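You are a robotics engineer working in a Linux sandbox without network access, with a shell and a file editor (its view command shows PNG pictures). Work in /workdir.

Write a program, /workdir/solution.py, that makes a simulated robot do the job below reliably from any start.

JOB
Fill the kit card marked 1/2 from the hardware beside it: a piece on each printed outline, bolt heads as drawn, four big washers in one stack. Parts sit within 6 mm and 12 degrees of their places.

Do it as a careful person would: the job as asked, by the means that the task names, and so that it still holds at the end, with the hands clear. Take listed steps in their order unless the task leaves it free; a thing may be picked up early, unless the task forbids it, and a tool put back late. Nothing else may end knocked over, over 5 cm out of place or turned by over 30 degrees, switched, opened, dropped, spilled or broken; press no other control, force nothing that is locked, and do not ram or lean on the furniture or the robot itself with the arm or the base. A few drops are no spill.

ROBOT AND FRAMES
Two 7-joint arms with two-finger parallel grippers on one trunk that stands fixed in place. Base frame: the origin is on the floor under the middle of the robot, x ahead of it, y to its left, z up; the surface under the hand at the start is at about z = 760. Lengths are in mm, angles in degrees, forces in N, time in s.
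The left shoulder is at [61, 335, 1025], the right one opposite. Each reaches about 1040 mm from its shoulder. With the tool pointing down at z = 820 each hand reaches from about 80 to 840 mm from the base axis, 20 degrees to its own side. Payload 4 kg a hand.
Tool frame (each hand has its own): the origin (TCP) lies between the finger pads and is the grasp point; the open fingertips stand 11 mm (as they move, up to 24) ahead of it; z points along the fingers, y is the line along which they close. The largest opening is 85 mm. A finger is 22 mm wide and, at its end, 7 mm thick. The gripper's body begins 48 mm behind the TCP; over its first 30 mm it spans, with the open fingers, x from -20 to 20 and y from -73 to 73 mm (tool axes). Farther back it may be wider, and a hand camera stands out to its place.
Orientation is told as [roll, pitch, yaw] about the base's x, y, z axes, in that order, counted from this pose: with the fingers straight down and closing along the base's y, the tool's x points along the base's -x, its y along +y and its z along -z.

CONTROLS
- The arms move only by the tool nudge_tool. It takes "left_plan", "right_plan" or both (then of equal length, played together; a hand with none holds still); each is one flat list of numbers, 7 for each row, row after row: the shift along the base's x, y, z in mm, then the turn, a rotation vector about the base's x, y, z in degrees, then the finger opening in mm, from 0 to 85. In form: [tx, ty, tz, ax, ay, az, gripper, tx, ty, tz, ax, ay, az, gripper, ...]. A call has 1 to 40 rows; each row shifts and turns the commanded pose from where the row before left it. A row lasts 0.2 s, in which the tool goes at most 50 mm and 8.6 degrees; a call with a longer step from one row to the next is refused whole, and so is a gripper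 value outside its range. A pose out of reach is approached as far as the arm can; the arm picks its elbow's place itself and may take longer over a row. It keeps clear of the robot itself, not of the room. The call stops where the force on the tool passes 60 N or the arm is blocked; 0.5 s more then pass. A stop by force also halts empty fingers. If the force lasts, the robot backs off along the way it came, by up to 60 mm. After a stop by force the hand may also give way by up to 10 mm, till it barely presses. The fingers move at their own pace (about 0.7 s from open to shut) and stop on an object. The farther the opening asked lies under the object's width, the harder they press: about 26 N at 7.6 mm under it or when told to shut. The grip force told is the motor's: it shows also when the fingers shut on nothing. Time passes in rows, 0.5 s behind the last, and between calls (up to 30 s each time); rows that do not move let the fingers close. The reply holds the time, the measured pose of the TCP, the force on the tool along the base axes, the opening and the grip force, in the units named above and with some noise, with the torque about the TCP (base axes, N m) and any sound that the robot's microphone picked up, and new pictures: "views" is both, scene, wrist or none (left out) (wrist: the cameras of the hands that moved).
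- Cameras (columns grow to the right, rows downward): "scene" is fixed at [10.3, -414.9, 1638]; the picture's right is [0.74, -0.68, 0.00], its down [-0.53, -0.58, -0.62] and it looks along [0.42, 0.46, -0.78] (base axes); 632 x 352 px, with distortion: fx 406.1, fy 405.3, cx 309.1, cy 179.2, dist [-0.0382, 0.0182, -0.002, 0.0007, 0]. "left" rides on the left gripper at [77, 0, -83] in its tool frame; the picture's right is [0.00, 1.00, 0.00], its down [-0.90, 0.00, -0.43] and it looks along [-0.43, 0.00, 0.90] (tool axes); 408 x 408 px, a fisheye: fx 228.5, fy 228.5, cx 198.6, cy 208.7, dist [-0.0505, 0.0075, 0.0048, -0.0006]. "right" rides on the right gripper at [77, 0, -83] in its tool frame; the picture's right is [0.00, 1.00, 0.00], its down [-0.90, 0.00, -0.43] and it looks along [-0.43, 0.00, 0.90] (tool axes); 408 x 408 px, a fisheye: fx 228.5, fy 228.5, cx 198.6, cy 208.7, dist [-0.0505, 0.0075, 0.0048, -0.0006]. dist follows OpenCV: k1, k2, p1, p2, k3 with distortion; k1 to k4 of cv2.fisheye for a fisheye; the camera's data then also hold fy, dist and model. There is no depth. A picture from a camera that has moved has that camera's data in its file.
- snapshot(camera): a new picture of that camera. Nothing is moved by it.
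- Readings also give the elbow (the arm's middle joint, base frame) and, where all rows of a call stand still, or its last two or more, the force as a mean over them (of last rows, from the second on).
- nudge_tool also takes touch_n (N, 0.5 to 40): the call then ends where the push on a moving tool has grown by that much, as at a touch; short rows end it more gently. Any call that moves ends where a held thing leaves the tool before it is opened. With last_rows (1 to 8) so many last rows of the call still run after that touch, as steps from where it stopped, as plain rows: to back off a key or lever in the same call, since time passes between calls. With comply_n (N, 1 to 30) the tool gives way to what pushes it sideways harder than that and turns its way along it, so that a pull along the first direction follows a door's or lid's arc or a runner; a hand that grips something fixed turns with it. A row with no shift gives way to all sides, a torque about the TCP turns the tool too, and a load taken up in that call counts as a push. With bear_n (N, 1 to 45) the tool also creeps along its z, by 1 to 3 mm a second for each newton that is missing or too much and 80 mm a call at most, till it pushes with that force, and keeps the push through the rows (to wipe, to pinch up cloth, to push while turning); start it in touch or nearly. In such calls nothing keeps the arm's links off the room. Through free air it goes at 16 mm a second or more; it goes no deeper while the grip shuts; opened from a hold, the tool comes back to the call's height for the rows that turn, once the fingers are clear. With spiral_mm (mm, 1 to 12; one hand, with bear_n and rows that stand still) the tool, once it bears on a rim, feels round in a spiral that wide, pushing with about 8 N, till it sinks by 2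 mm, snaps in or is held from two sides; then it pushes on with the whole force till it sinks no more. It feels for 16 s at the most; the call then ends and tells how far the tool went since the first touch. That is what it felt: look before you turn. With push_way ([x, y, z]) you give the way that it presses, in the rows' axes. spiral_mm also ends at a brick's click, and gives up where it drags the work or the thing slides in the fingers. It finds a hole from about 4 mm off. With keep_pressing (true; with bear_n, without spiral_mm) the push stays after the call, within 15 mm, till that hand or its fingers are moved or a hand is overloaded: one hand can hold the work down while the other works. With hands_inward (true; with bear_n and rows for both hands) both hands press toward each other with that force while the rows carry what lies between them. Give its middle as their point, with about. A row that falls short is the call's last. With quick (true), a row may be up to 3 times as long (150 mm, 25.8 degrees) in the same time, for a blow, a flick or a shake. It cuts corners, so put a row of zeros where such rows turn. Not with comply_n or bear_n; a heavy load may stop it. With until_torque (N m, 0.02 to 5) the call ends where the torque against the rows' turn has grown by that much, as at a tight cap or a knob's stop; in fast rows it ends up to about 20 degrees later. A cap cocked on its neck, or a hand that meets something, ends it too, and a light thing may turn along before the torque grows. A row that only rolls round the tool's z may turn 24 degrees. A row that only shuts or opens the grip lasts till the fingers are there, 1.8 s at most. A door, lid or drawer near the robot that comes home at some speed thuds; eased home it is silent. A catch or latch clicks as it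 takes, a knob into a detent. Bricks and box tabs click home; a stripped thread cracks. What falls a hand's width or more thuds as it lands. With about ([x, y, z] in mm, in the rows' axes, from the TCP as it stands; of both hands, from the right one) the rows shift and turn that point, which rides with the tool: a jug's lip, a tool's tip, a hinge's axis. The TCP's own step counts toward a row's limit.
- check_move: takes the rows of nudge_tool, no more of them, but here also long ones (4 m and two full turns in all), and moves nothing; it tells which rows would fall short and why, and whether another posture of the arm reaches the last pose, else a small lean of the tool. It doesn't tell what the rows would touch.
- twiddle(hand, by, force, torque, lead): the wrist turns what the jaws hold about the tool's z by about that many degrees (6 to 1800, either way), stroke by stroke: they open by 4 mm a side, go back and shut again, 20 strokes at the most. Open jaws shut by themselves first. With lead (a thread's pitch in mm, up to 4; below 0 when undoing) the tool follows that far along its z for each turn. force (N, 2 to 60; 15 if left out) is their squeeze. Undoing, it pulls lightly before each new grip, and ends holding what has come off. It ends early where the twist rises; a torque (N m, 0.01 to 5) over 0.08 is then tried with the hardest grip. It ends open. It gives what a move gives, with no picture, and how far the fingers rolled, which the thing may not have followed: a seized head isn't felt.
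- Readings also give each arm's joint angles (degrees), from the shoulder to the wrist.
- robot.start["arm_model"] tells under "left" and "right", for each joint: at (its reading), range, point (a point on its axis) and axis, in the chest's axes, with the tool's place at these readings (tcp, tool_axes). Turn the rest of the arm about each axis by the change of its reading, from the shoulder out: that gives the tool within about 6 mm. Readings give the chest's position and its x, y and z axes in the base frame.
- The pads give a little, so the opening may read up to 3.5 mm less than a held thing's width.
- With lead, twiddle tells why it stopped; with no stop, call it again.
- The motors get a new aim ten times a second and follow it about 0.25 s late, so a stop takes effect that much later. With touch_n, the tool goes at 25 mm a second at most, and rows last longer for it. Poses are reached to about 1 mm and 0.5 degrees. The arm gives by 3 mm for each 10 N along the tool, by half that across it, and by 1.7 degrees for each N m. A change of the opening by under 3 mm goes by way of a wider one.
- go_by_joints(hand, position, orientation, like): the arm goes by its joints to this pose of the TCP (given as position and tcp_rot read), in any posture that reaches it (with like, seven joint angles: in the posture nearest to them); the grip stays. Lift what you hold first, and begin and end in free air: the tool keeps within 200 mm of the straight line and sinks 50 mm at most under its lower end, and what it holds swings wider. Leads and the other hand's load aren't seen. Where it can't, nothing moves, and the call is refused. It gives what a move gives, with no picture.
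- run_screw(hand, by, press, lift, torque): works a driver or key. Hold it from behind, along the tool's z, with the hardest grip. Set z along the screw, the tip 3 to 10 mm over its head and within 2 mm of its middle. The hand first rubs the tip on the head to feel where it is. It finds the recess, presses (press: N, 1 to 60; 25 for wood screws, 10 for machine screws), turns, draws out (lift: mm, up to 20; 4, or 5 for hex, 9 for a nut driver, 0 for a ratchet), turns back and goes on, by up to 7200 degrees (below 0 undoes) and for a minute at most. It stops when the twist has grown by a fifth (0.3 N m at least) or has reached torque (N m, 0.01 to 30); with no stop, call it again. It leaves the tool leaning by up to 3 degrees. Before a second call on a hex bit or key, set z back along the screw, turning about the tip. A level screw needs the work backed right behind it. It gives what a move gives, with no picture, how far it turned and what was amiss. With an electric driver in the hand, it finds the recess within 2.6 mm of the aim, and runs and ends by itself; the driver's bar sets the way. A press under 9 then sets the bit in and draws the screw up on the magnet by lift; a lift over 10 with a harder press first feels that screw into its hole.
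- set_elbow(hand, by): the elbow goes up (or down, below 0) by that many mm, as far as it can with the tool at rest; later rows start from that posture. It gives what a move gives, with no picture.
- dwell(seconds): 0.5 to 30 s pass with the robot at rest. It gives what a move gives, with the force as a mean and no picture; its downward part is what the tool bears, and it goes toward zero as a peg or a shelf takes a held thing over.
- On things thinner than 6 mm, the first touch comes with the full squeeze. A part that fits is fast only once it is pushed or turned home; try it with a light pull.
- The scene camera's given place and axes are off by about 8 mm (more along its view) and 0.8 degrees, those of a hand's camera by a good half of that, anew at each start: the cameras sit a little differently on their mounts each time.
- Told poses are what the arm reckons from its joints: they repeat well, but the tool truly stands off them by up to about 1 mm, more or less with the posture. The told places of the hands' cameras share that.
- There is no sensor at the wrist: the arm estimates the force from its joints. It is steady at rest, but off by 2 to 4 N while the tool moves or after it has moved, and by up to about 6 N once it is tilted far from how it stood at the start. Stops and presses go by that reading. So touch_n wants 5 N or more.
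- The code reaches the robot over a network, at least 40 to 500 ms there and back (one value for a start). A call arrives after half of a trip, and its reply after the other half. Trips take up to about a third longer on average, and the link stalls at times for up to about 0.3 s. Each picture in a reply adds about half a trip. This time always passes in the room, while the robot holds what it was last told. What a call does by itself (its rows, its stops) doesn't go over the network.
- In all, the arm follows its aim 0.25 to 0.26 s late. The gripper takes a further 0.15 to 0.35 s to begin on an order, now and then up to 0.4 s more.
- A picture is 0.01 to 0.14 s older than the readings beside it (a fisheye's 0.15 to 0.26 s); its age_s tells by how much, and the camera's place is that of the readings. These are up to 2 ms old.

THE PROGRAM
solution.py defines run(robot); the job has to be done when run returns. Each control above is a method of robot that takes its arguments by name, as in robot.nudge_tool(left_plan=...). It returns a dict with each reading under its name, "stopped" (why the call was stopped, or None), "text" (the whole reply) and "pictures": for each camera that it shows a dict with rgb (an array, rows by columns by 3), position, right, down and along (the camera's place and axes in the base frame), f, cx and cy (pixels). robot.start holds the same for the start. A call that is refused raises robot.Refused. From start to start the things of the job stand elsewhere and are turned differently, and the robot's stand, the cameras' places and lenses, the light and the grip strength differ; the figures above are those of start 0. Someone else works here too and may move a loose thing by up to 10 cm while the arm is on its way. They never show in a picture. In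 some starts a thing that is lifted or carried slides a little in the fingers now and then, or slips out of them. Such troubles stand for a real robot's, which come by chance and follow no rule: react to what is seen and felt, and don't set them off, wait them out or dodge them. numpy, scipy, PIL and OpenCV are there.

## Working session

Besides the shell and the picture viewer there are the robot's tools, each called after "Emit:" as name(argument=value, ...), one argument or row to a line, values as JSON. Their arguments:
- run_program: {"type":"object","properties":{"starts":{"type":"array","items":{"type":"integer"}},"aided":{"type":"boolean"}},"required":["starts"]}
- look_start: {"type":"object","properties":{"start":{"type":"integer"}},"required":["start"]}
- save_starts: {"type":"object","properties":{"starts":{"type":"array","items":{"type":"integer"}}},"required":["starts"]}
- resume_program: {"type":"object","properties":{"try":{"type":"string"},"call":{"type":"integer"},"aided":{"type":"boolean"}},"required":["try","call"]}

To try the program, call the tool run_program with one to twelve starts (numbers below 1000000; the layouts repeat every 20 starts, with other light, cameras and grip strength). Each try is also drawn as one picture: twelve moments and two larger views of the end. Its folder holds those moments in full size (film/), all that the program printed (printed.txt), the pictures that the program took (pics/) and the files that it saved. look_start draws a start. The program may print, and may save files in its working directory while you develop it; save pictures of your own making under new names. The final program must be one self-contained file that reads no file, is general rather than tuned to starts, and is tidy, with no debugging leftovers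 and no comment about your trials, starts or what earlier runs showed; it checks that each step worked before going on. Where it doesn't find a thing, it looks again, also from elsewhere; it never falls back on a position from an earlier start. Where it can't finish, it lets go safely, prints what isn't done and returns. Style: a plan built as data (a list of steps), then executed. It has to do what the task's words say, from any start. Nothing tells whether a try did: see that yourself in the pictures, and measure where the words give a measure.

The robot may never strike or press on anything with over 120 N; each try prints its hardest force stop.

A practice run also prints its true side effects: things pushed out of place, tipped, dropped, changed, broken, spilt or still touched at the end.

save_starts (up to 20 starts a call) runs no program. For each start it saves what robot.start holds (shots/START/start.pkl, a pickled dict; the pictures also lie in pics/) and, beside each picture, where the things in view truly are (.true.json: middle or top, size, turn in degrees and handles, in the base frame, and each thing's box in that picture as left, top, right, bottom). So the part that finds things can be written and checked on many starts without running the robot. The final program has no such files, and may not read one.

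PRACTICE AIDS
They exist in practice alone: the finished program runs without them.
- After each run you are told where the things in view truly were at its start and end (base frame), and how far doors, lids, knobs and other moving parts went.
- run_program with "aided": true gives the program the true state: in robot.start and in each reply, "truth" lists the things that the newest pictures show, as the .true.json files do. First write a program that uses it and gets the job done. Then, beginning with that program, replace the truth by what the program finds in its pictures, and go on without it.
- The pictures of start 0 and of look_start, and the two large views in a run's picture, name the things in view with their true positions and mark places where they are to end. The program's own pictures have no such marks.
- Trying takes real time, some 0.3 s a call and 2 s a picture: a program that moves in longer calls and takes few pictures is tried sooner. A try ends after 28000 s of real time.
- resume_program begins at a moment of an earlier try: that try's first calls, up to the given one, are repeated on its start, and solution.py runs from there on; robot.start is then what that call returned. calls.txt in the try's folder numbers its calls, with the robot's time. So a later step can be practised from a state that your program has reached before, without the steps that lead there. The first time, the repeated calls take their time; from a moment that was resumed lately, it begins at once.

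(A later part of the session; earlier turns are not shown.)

View /workdir/v/sc0.png

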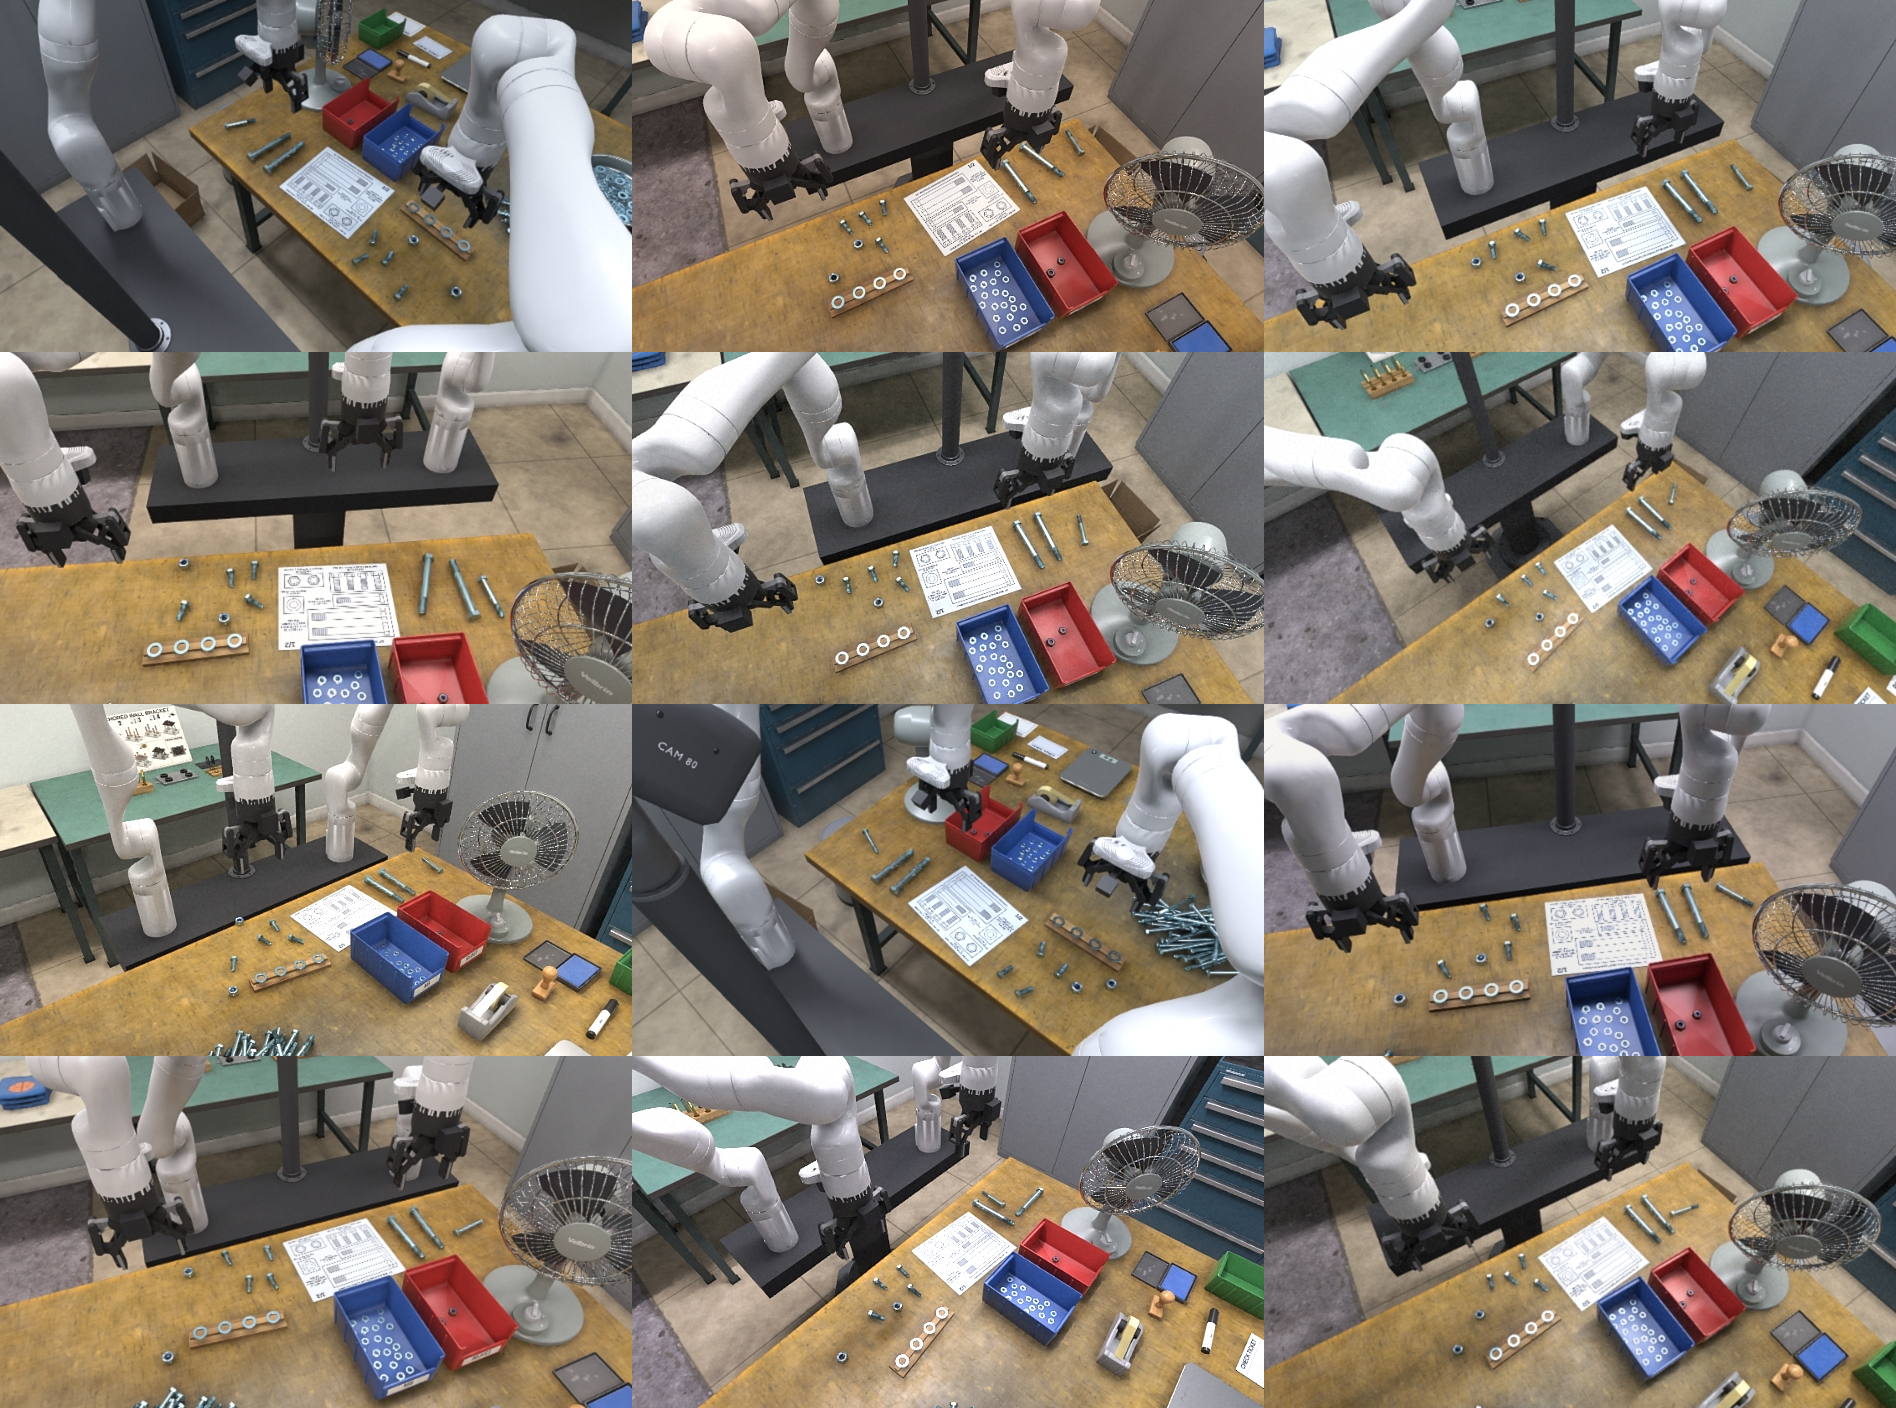

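View /workdir/v/sc1.png

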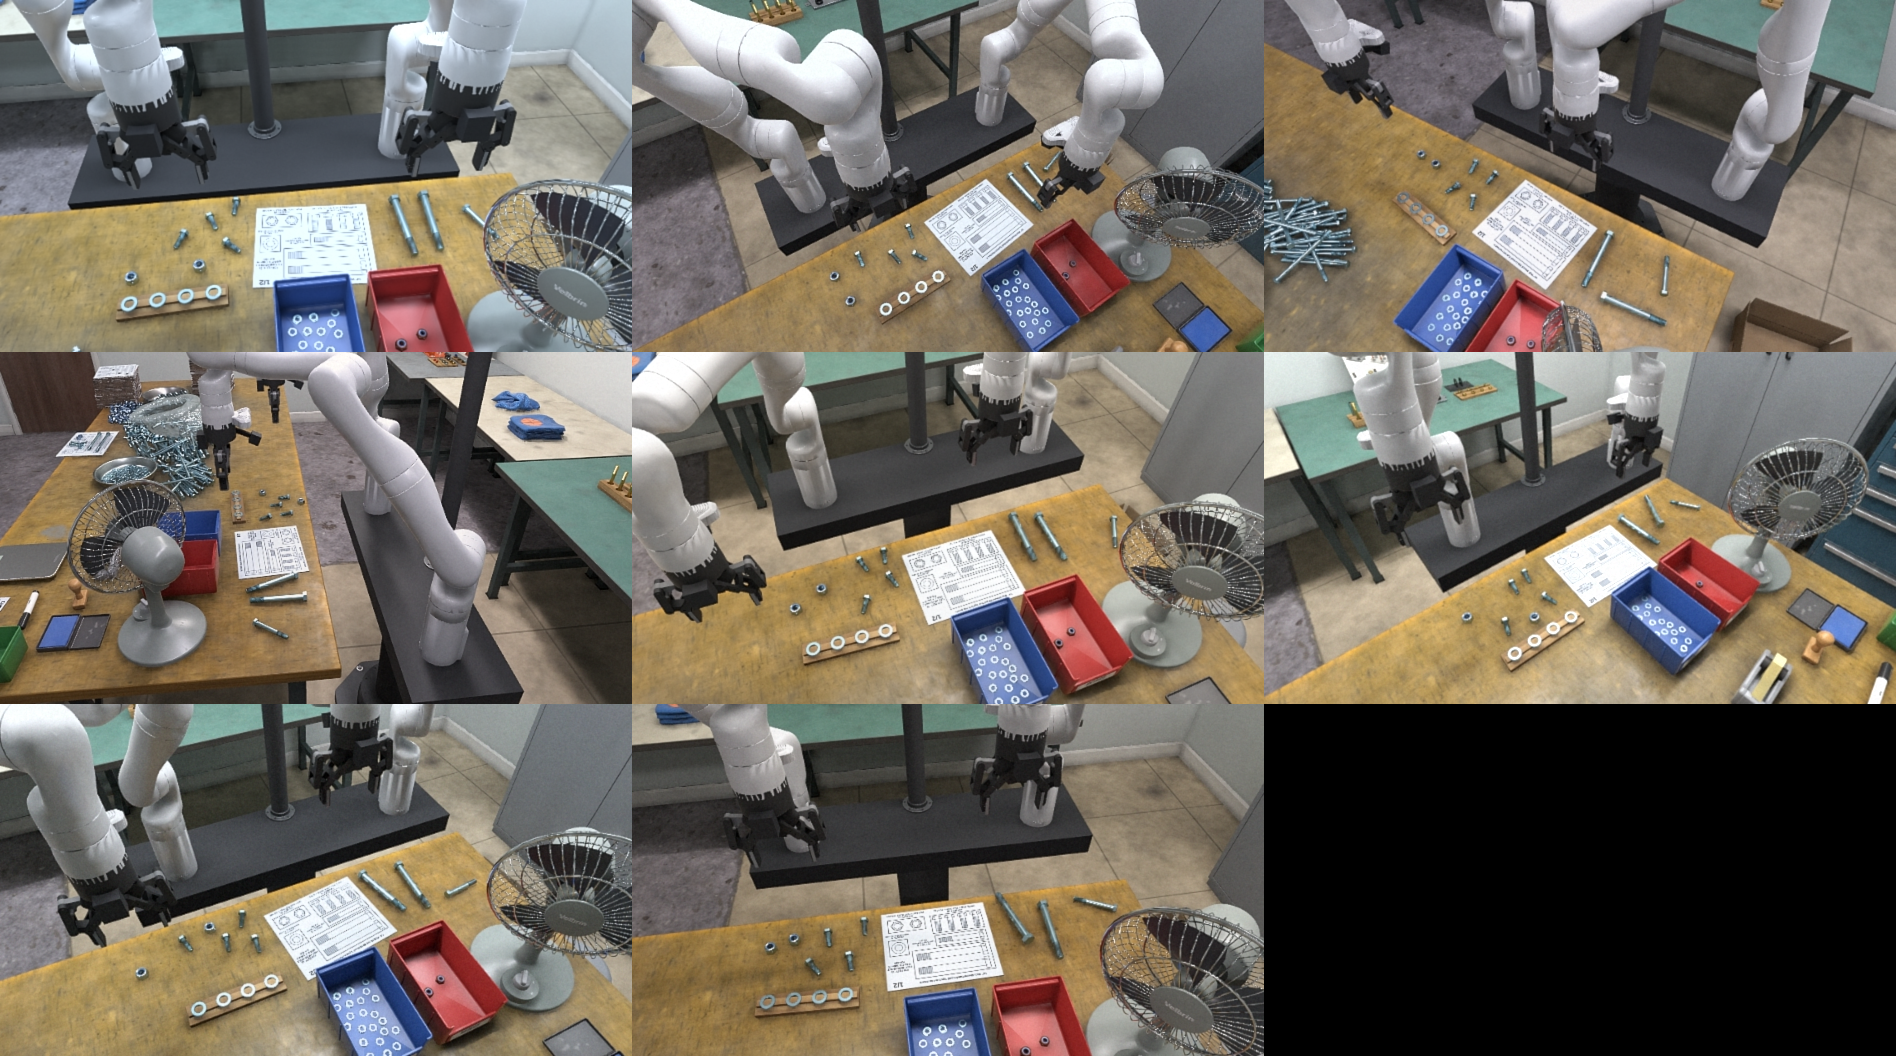

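```bash
cd /workdir; cat > solution.py <<'E'
import numpy as np, pickle
from scipy.spatial.transform import Rotation as R
def run(robot):
    st={'r':robot.start}
    T=robot.start['truth']
    print(T)
    log=[]
    cmd={h:(np.array(robot.start[h+'_position'],float),0.0) for h in('left','right')}
    def go(h,p,yaw=0,g=85,views='wrist'):
        p=np.array(p,float); d=p-cmd[h][0]; dy=yaw-cmd[h][1]
        n=int(max(1,np.ceil(np.linalg.norm(d)/40),np.ceil(abs(dy)/8)))
        rows=[*(d/n),0,0,dy/n,g]*n+[0,0,0,0,0,0,g]*2
        r=robot.nudge_tool(**{h+'_plan':[float(x) for x in rows]},views=views)
        cmd[h]=(p,yaw); print(r['text']); log.append(r); return r
    things=T if isinstance(T,list) else T['things']
    card=[t for t in things if 'card' in t['name']][0]; c=np.array(card['centre'])
    go('left',[c[0]-50,c[1]+270,960])
    go('left',[c[0]-20,c[1]+220,870])
    go('right',[c[0],c[1]-260,950])
    strip=[t for t in things if t['name']=='big washer']; w=np.mean([t['centre'] for t in strip],0)
    go('right',[w[0],w[1],850])
    go('right',[w[0]-40,w[1],820])
    go('right',[w[0]-40,w[1],900],views='none')
    go('right',[c[0]+20,c[1],930])
    go('right',[c[0]+20,c[1],870])
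    for dx,dy in[(-20,-60),(-20,0),(-20,60),(55,60),(55,0),(55,-60)]:
        go('right',[c[0]+dx,c[1]+dy,810])
    go('right',[c[0],c[1],950],views='both')
    pickle.dump(log,open('log.pkl','wb'))
E
```

```text
(no output)
```

Emit:
run_program(
  starts=[0,1],
  aided=true,
)

```text
start 0: the program ran to its end; ended at 29 s after 15 calls; force stops 0; side effects: none; picture: runs/003_start0/film.png
truly, at the start (base frame, mm): pivot hardware card middle [514.0, -2.0, 761.0], turned -86.0 degrees; thick pivot bolt middle [485.0, 175.0, 770.0], turned 3.0 degrees; thick pivot bolt middle [480.0, 235.0, 770.0], turned -2.0 degrees; handle bolt middle [477.0, 371.0, 768.0], turned -24.0 degrees; stubby bolt middle [403.0, -187.0, 768.0], turned -11.0 degrees; stubby bolt middle [451.0, -230.0, 768.0], turned 8.0 degrees; stubby bolt middle [408.0, -305.0, 768.0], turned 4.0 degrees; stubby bolt middle [470.0, -171.0, 768.0], turned 28.0 degrees; big lock nut middle [532.0, -242.0, 768.0], turned 164.0 degrees; big lock nut middle [495.0, -390.0, 768.0], turned 37.0 degrees; big washer middle [603.0, -187.0, 781.0], turned -91.0 degrees; big washer middle [603.0, -237.0, 781.0], turned -91.0 degrees; big washer middle [602.0, -287.0, 781.0], turned -91.0 degrees; big washer middle [602.0, -337.0, 781.0], turned -91.0 degrees; washer strip middle [602.0, -262.0, 770.0], turned -91.0 degrees; battery fan vanes middle [789.0, 292.0, 1025.0], turned to 0.0 degrees (shut 0.0, open 180.0)
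truly, at the end (base frame, mm): pivot hardware card middle [514.0, -2.0, 761.0], turned -86.0 degrees; thick pivot bolt middle [485.0, 175.0, 770.0], turned 3.0 degrees; thick pivot bolt middle [480.0, 235.0, 770.0], turned -2.0 degrees; handle bolt middle [477.0, 371.0, 768.0], turned -24.0 degrees; stubby bolt middle [403.0, -187.0, 768.0], turned -11.0 degrees; stubby bolt middle [451.0, -230.0, 768.0], turned 8.0 degrees; stubby bolt middle [408.0, -305.0, 768.0], turned 4.0 degrees; stubby bolt middle [470.0, -171.0, 768.0], turned 28.0 degrees; big lock nut middle [532.0, -242.0, 768.0], turned 164.0 degrees; big lock nut middle [495.0, -390.0, 768.0], turned 37.0 degrees; big washer middle [603.0, -187.0, 781.0], turned -91.0 degrees; big washer middle [603.0, -237.0, 781.0], turned -91.0 degrees; big washer middle [602.0, -287.0, 781.0], turned -91.0 degrees; big washer middle [602.0, -337.0, 781.0], turned -91.0 degrees; reject bin middle [740.0, 125.0, 805.0], turned 90.0 degrees; small washer bin middle [740.0, -35.0, 805.0], turned 90.0 degrees
truly, parts that move: battery fan vanes turns from 0 (shut) to 180 (open) degrees: 0 at the start, 0 to 0 on the way, 0 at the end
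 24.5
left_position: [494.1, 217.8, 870.0]
left_tcp_rot: [0.0, 0.0, 0.1]
left_contact_force: [-1.7, 0.5, -0.4]
left_mean force: [-1.36, 0.33, -0.64]
left_moment: [-0.05, -0.22, 0.05]
left_gripper_width: 85.1
left_gripper_force: 0.0
left_joint angles: [-2.3, 33.1, -24.9, 100.4, 17.3, 50.3, 149.8]
left_elbow: [287.0, 345.0, 1378.9]
right_position: [568.9, -2.4, 810.1]
right_tcp_rot: [0.0, -0.1, 0.0]
right_contact_force: [0.1, -0.2, 0.3]
right_mean force: [0.03, -0.17, 0.07]
right_moment: [-0.08, 0.04, -0.01]
right_gripper_width: 85.1
right_gripper_force: 0.1
right_joint angles: [10.3, 64.3, -54.5, 66.7, 50.5, 71.9, 117.8]
right_elbow: [432.1, -269.9, 1212.0]
right joints allow a turn about the tool's z of: [350.0, -60.0]
chest position: [0.0, -0.0, 1024.8]
chest axes: [[1.0, 0.0, 0.0], [0.0, 1.0, 0.0], [0.0, 0.0, 1.0]]
time_s: 26.2
left_position: [494.0, 217.9, 869.9]
left_tcp_rot: [0.0, 0.0, 0.0]
left_contact_force: [-1.6, 0.4, -0.2]
left_mean force: [-1.57, 0.41, -0.77]
left_moment: [-0.07, -0.18, 0.02]
left_gripper_width: 85.1
left_gripper_force: 0.1
left_joint angles: [-2.4, 33.1, -24.9, 100.4, 17.3, 50.3, 149.8]
left_elbow: [287.0, 345.0, 1378.9]
right_position: [568.7, -62.6, 809.8]
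right_tcp_rot: [0.0, 0.0, 0.0]
right_contact_force: [0.1, -0.6, -0.1]
right_mean force: [-0.11, -0.98, -0.36]
right_moment: [0.0, 0.03, 0.05]
right_gripper_width: 85.1
right_gripper_force: 0.1
right_joint angles: [2.7, 61.5, -54.7, 74.9, 50.5, 68.5, 119.5]
right_elbow: [426.9, -321.1, 1230.0]
right joints allow a turn about the tool's z of: [360.0, -60.0]
chest position: [0.0, -0.0, 1024.8]
chest axes: [[1.0, 0.0, 0.0], [0.0, 1.0, 0.0], [0.0, 0.0, 1.0]]
time_s: 28.4
left_position: [493.9, 218.1, 869.9]
left_tcp_rot: [0.0, 0.0, 0.1]
left_contact_force: [-2.0, 1.0, -0.3]
left_mean force: [-1.94, 0.77, -0.67]
left_moment: [-0.08, -0.27, 0.02]
left_gripper_width: 85.1
left_gripper_force: 0.1
left_joint angles: [-2.4, 33.1, -24.9, 100.4, 17.3, 50.3, 149.8]
left_elbow: [287.0, 345.0, 1378.9]
right_position: [513.4, -2.3, 949.9]
right_tcp_rot: [0.0, -0.1, 0.0]
right_contact_force: [-0.8, -0.5, 1.1]
right_mean force: [-0.82, -0.67, 1.32]
right_moment: [0.08, -0.06, 0.02]
right_gripper_width: 85.1
right_gripper_force: 0.0
right_joint angles: [9.6, 50.8, -59.9, 68.3, 42.6, 82.7, 116.3]
right_elbow: [379.0, -285.0, 1295.0]
right joints allow a turn about the tool's z of: [350.0, -70.0]
chest position: [0.0, -0.0, 1024.8]
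chest axes: [[1.0, 0.0, 0.0], [0.0, 1.0, 0.0], [0.0, 0.0, 1.0]]

start 1: the program ran to its end; ended at 31 s after 15 calls; force stops 0; side effects: none; picture: runs/003_start1/film.png
truly, at the start (base frame, mm): pivot hardware card middle [427.0, -96.0, 761.0], turned 98.0 degrees; thick pivot bolt middle [435.0, 75.0, 770.0], turned 3.0 degrees; thick pivot bolt middle [399.0, 173.0, 770.0], turned 19.0 degrees; handle bolt middle [382.0, 296.0, 768.0], turned 171.0 degrees; stubby bolt middle [355.0, -287.0, 768.0], turned -11.0 degrees; stubby bolt middle [365.0, -339.0, 768.0], turned 17.0 degrees; stubby bolt middle [368.0, -392.0, 768.0], turned 16.0 degrees; stubby bolt middle [454.0, -327.0, 768.0], turned 13.0 degrees; big lock nut middle [484.0, -459.0, 768.0], turned -91.0 degrees; big lock nut middle [426.0, -379.0, 768.0], turned 19.0 degrees; big washer middle [545.0, -316.0, 781.0], turned -89.0 degrees; big washer middle [546.0, -366.0, 781.0], turned -89.0 degrees; big washer middle [547.0, -416.0, 781.0], turned -89.0 degrees; big washer middle [548.0, -466.0, 781.0], turned -89.0 degrees; battery fan vanes middle [739.0, 192.0, 1025.0], turned to 0.0 degrees (shut 0.0, open 180.0); small washer middle [615.0, -96.0, 765.0], turned 145.0 degrees
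truly, at the end (base frame, mm): pivot hardware card middle [456.0, -144.0, 761.0], turned 98.0 degrees; thick pivot bolt middle [435.0, 75.0, 770.0], turned 3.0 degrees; thick pivot bolt middle [399.0, 173.0, 770.0], turned 19.0 degrees; handle bolt middle [382.0, 296.0, 768.0], turned 171.0 degrees; stubby bolt middle [355.0, -287.0, 768.0], turned -11.0 degrees; stubby bolt middle [365.0, -339.0, 768.0], turned 17.0 degrees; stubby bolt middle [368.0, -392.0, 768.0], turned 16.0 degrees; stubby bolt middle [454.0, -327.0, 768.0], turned 13.0 degrees; big lock nut middle [484.0, -459.0, 768.0], turned -91.0 degrees; big lock nut middle [426.0, -379.0, 768.0], turned 19.0 degrees; big washer middle [545.0, -316.0, 781.0], turned -89.0 degrees; big washer middle [546.0, -366.0, 781.0], turned -89.0 degrees; big washer middle [547.0, -416.0, 781.0], turned -89.0 degrees; big washer middle [548.0, -466.0, 781.0], turned -89.0 degrees; small washer middle [615.0, -96.0, 765.0], turned 145.0 degrees; small washer middle [620.0, -135.0, 766.0], turned 129.0 degrees
truly, parts that move: battery fan vanes turns from 0 (shut) to 180 (open) degrees: 0 at the start, 0 to 0 on the way, 0 at the end
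e_s: 26.2
left_position: [406.7, 123.7, 870.1]
left_tcp_rot: [0.0, 0.0, 0.0]
left_contact_force: [0.1, -0.1, 0.4]
left_mean force: [0.37, -0.27, 0.49]
left_moment: [0.0, 0.07, -0.13]
left_gripper_width: 85.1
left_gripper_force: 0.0
left_joint angles: [18.7, 27.0, -16.3, 109.2, 10.3, 45.1, 139.3]
left_elbow: [241.1, 274.0, 1400.0]
right_position: [482.3, -96.4, 810.5]
right_tcp_rot: [-0.1, -0.1, 0.0]
right_contact_force: [0.6, 0.2, 0.8]
right_mean force: [0.43, 0.17, 0.74]
right_moment: [0.15, 0.1, -0.06]
right_gripper_width: 85.1
right_gripper_force: 0.1
right_joint angles: [65.7, 55.2, 65.1, 98.9, -55.5, 64.4, -162.8]
right_elbow: [211.9, -16.0, 1259.9]
right joints allow a turn about the tool's z of: [20.0, -360.0]
chest position: [-0.1, 0.1, 1024.8]
chest axes: [[1.0, 0.0, 0.0], [0.0, 1.0, 0.0], [0.0, 0.0, 1.0]]
time_s: 27.9
left_position: [406.7, 123.8, 870.1]
left_tcp_rot: [0.0, 0.0, 0.1]
left_contact_force: [-0.1, -0.8, -0.7]
left_mean force: [-0.19, -0.61, -0.31]
left_moment: [-0.02, 0.04, -0.09]
left_gripper_width: 85.1
left_gripper_force: 0.1
left_joint angles: [18.7, 27.0, -16.3, 109.3, 10.3, 45.1, 139.3]
left_elbow: [241.1, 274.0, 1400.0]
right_position: [482.3, -156.3, 810.0]
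right_tcp_rot: [-0.1, 0.0, 0.0]
right_contact_force: [-0.1, -0.1, 0.2]
right_mean force: [0.15, -0.44, 0.44]
right_moment: [0.12, -0.09, 0.0]
right_gripper_width: 85.1
right_gripper_force: 0.1
right_joint angles: [60.6, 52.9, 64.8, 104.3, -55.1, 61.4, -154.0]
right_elbow: [234.1, -39.1, 1273.9]
right joints allow a turn about the tool's z of: [30.0, -360.0]
chest position: [-0.1, 0.1, 1024.8]
chest axes: [[1.0, 0.0, 0.0], [0.0, 1.0, 0.0], [0.0, 0.0, 1.0]]
time_s: 30.3
left_position: [406.5, 123.9, 870.0]
left_tcp_rot: [0.0, 0.0, 0.1]
left_contact_force: [2.3, 0.6, 0.9]
left_mean force: [2.17, 0.65, 0.56]
left_moment: [-0.1, 0.37, -0.19]
left_gripper_width: 85.1
left_gripper_force: 0.1
left_joint angles: [18.7, 27.0, -16.3, 109.3, 10.3, 45.1, 139.3]
left_elbow: [240.9, 275.0, 1399.8]
right_position: [427.6, -96.5, 950.3]
right_tcp_rot: [-0.1, -0.1, 0.0]
right_contact_force: [-0.2, -0.7, 1.4]
right_mean force: [-0.82, -0.15, 1.86]
right_moment: [0.18, 0.06, -0.1]
right_gripper_width: 85.1
right_gripper_force: 0.2
right_joint angles: [79.5, 43.4, 82.3, 98.4, -43.9, 78.5, -169.2]
right_elbow: [124.1, -42.8, 1326.0]
right joints allow a turn about the tool's z of: [20.0, -360.0]
chest position: [-0.1, 0.1, 1024.8]
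chest axes: [[1.0, 0.0, 0.0], [0.0, 1.0, 0.0], [0.0, 0.0, 1.0]]
```

```bash
cd /workdir; ls runs/003_start0 runs/003_start0/*/ | head -120; cat runs/003_start0/calls.txt | cut -c1-200; head -c 2500 runs/003_start0/printed.txt
```

```text
runs/003_start0:
calls.txt
film
film.png
log.pkl
pics
printed.txt
solution.py

runs/003_start0/film/:
00_0s.png
01_6s.png
02_6s.png
03_12s.png
04_12s.png
05_18s.png
06_18s.png
07_23s.png
08_23s.png
09_28s.png
10_28s.png
11_29s.png

runs/003_start0/pics/:
000_left.json
000_left.png
000_right.json
000_right.png
000_scene.json
000_scene.png
001_left.json
001_left.png
002_left.json
002_left.png
003_right.json
003_right.png
005_right.json
005_right.png
006_right.json
006_right.png
009_right.json
009_right.png
010_right.json
010_right.png
011_right.json
011_right.png
013_right.json
013_right.png
014_right.json
014_right.png
015_right.json
015_right.png
017_right.json
017_right.png
018_right.json
018_right.png
019_right.json
019_right.png
019_scene.json
019_scene.png
1 2.1 s nudge_tool
2 4.0 s nudge_tool
3 6.1 s nudge_tool
4 8.1 s nudge_tool
5 9.9 s nudge_tool
6 11.6 s nudge_tool
7 14.2 s nudge_tool
8 15.8 s nudge_tool
9 17.7 s nudge_tool
10 19.4 s nudge_tool
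11 21.1 s nudge_tool
12 22.8 s nudge_tool
13 24.5 s nudge_tool
14 26.2 s nudge_tool
15 28.4 s nudge_tool
[{'name': 'pivot hardware card', 'centre': [514.0, -2.0, 761.0], 'size': [238.0, 200.0, 3.0], 'yaw': -86.0, 'tilt': 0, 'foot_top_z': [760.0, 763.0]}, {'name': 'thick pivot bolt', 'centre': [485.0, 175.0, 770.0], 'size': [150.0, 28.0, 24.0], 'yaw': 3.0, 'tilt': 2, 'foot_top_z': [756.0, 784.0]}, {'name': 'thick pivot bolt', 'centre': [480.0, 235.0, 770.0], 'size': [150.0, 28.0, 24.0], 'yaw': -2.0, 'tilt': 2, 'foot_top_z': [756.0, 784.0]}, {'name': 'handle bolt', 'centre': [477.0, 371.0, 768.0], 'size': [98.0, 21.0, 18.0], 'yaw': -24.0, 'tilt': 2, 'foot_top_z': [757.0, 778.0]}, {'name': 'stubby bolt', 'centre': [403.0, -187.0, 768.0], 'size': [43.0, 21.0, 18.0], 'yaw': -11.0, 'tilt': 6, 'foot_top_z': [756.0, 779.0]}, {'name': 'stubby bolt', 'centre': [451.0, -230.0, 768.0], 'size': [43.0, 21.0, 18.0], 'yaw': 8.0, 'tilt': 6, 'foot_top_z': [756.0, 779.0]}, {'name': 'stubby bolt', 'centre': [408.0, -305.0, 768.0], 'size': [43.0, 21.0, 18.0], 'yaw': 4.0, 'tilt': 6, 'foot_top_z': [756.0, 779.0]}, {'name': 'stubby bolt', 'centre': [470.0, -171.0, 768.0], 'size': [43.0, 21.0, 18.0], 'yaw': 28.0, 'tilt': 6, 'foot_top_z': [756.0, 779.0]}, {'name': 'big lock nut', 'centre': [532.0, -242.0, 768.0], 'size': [28.0, 24.0, 16.0], 'yaw': 164.0, 'tilt': 0, 'foot_top_z': [760.0, 776.0]}, {'name': 'big lock nut', 'centre': [495.0, -390.0, 768.0], 'size': [28.0, 24.0, 16.0], 'yaw': 37.0, 'tilt': 0, 'foot_top_z': [760.0, 776.0]}, {'name': 'big washer', 'centre': [603.0, -187.0, 781.0], 'size': [31.0, 31.0, 3.0], 'yaw': -91.0, 'tilt': 0, 'foot_top_z': [780.0, 783.0]}, {'name': 'big washer', 'centre': [603.0, -237.0, 781.0], 'size': [31.0, 31.0, 3.0], 'yaw': -91.0, 'tilt': 0, 'foot_top_z': [780.0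, 783.0]}, {'name': 'big washer', 'centre': [602.0, -287.0, 781.0], 'size': [31.0, 31.0, 3.0], 'yaw': -91.0, 'tilt': 0, 'foot_top_z': [780.0, 783.0]}, {'name': 'big washer', 'centre': [602.0, -337.0, 781.0], 'size': [31.0, 31.0, 3.0], 'yaw': -91.0, 'tilt': 0, 'foot_top_z': [780.0, 783.0]}, {'name': 'washer strip', 'centre': [602.0, -262.0, 770.0], 'size': [200.0, 44.0, 20.0], 'yaw': -91.0, 'tilt': 0, 'foot_top_z': [760.0, 780.0]}, {'name': 'battery fan vanes', 'centre': [789.0, 292.0, 1025.0], 'moves': 'turns', 'axis': [-0.64, 0.77, 0.0], 'pivot': [771.0, 313.0, 1025.0], 'now': 0.0, 'shut_open': [0.0, 180.0]}]
time_s: 2.1
left_position: [463.9, 267.7, 959.8]
left_tcp_rot: [0.0, 0.0, 0.1]
left_contact_force: [-1.1, 0.0, -1.0]
left_mean force: [-0.97, 0.5, -1.23]
left_moment: [-0.06, -0.17, 0
```

View /workdir/runs/003_start0/film.png

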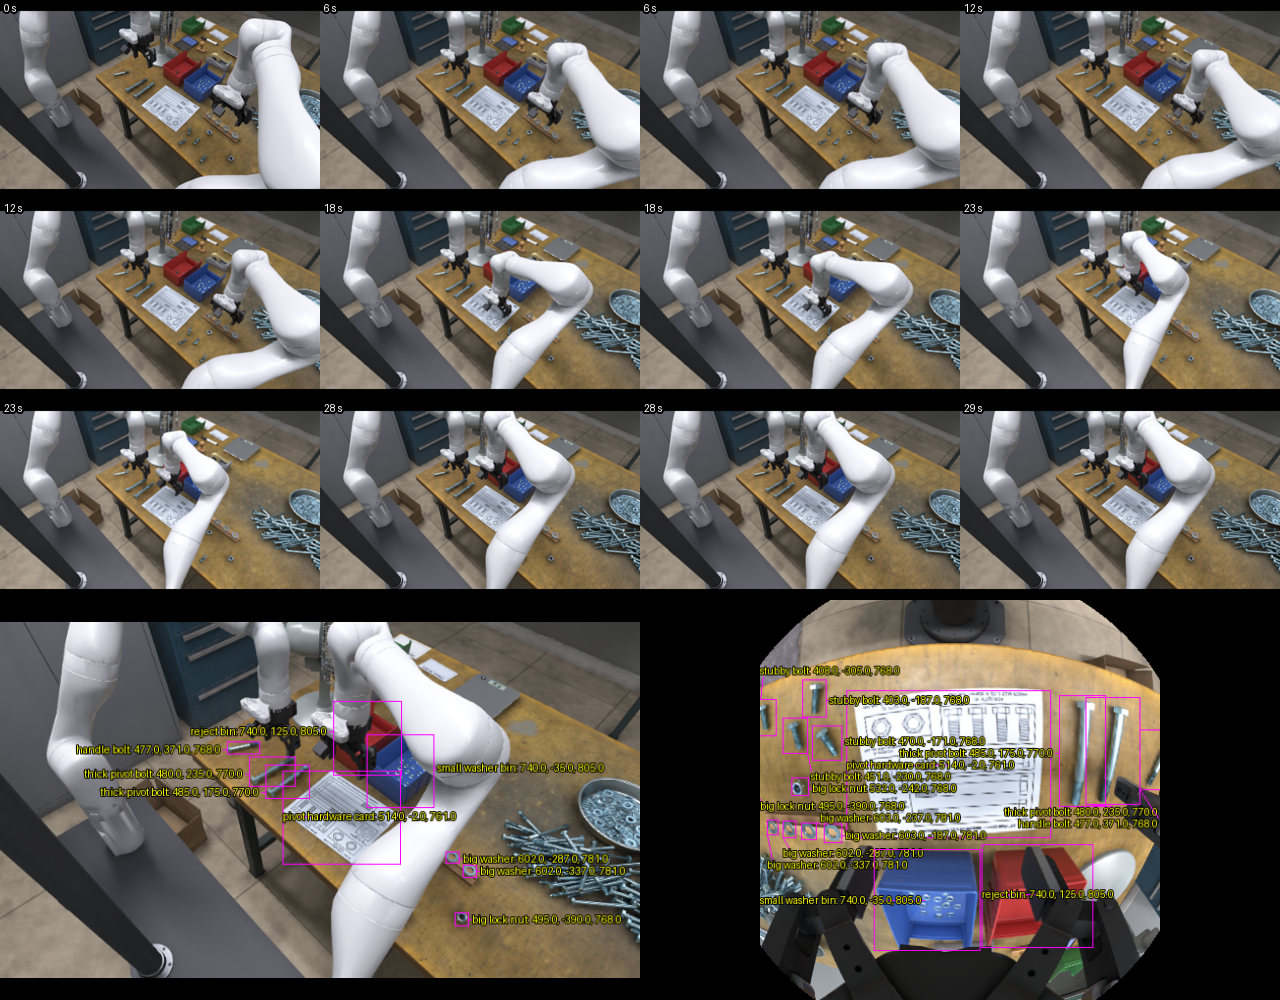

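```bash
cd /workdir; cat > lib0.py <<'E'
import numpy as np, cv2, pickle
def project(p,P):
    P=np.asarray(P,float); d=P-p['position']
    x=d@p['right'];y=d@p['down'];z=d@p['along']
    k=p['dist']
    if p['model']=='fisheye':
        r=np.hypot(x,y)+1e-9; th=np.arctan2(r,z); t2=th*th
        s=th*(1+t2*(k[0]+t2*(k[1]+t2*(k[2]+t2*k[3]))))/r
        return np.stack([p['cx']+p['f']*x*s,p['cy']+p['fy']*y*s],-1)
    x=x/z;y=y/z;r2=x*x+y*y;s=1+r2*(k[0]+r2*(k[1]+r2*k[4]))
    return np.stack([p['cx']+p['f']*(x*s+2*k[2]*x*y+k[3]*(r2+2*x*x)),p['cy']+p['fy']*(y*s+k[2]*(r2+2*y*y)+2*k[3]*x*y)],-1)
def ortho(p,c,yaw,w,h,z,res):
    u,v=np.meshgrid((np.arange(int(w/res))+.5)*res-w/2,h/2-(np.arange(int(h/res))+.5)*res)
    a=np.radians(yaw)
    P=np.stack([c[0]+u*np.cos(a)-v*np.sin(a),c[1]+u*np.sin(a)+v*np.cos(a),u*0+z],-1)
    m=project(p,P).astype(np.float32)
    return cv2.remap(p['rgb'],m[...,0],m[...,1],cv2.INTER_CUBIC)
def save(n,im): cv2.imwrite('/workdir/v/'+n+'.png',im[...,::-1] if im.ndim==3 else im)
def grid(ims,n):
    ims=list(ims)
    while len(ims)%n: ims.append(ims[0]*0)
    return np.vstack([np.hstack(ims[i:i+n]) for i in range(0,len(ims),n)])
E
python3 -c "
from lib0 import *
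L=pickle.load(open('runs/003_start0/log.pkl','rb'))
ps=[list(r['pictures'].values())[-1] for r in L if r['pictures']]
save('a',grid([cv2.resize(p['rgb'],None,fx=1.5,fy=1.5,interpolation=cv2.INTER_CUBIC) for p in [ps[i] for i in (1,2,3,4,7,9)]],3))
save('b',ortho(ps[7],[514,-2],-86,280,240,763,0.2))
print(L[1].keys())
"
```

```text
dict_keys(['stopped', 'text', 'time_s', 'left_position', 'left_tcp_rot', 'left_contact_force', 'left_mean force', 'left_moment', 'left_gripper_width', 'left_gripper_force', 'left_joint angles', 'left_elbow', 'right_position', 'right_tcp_rot', 'right_contact_force', 'right_mean force', 'right_moment', 'right_gripper_width', 'right_gripper_force', 'right_joint angles', 'right_elbow', "left joints allow a turn about the tool's z of", 'chest position', 'chest axes', 'truth', 'pictures'])
```

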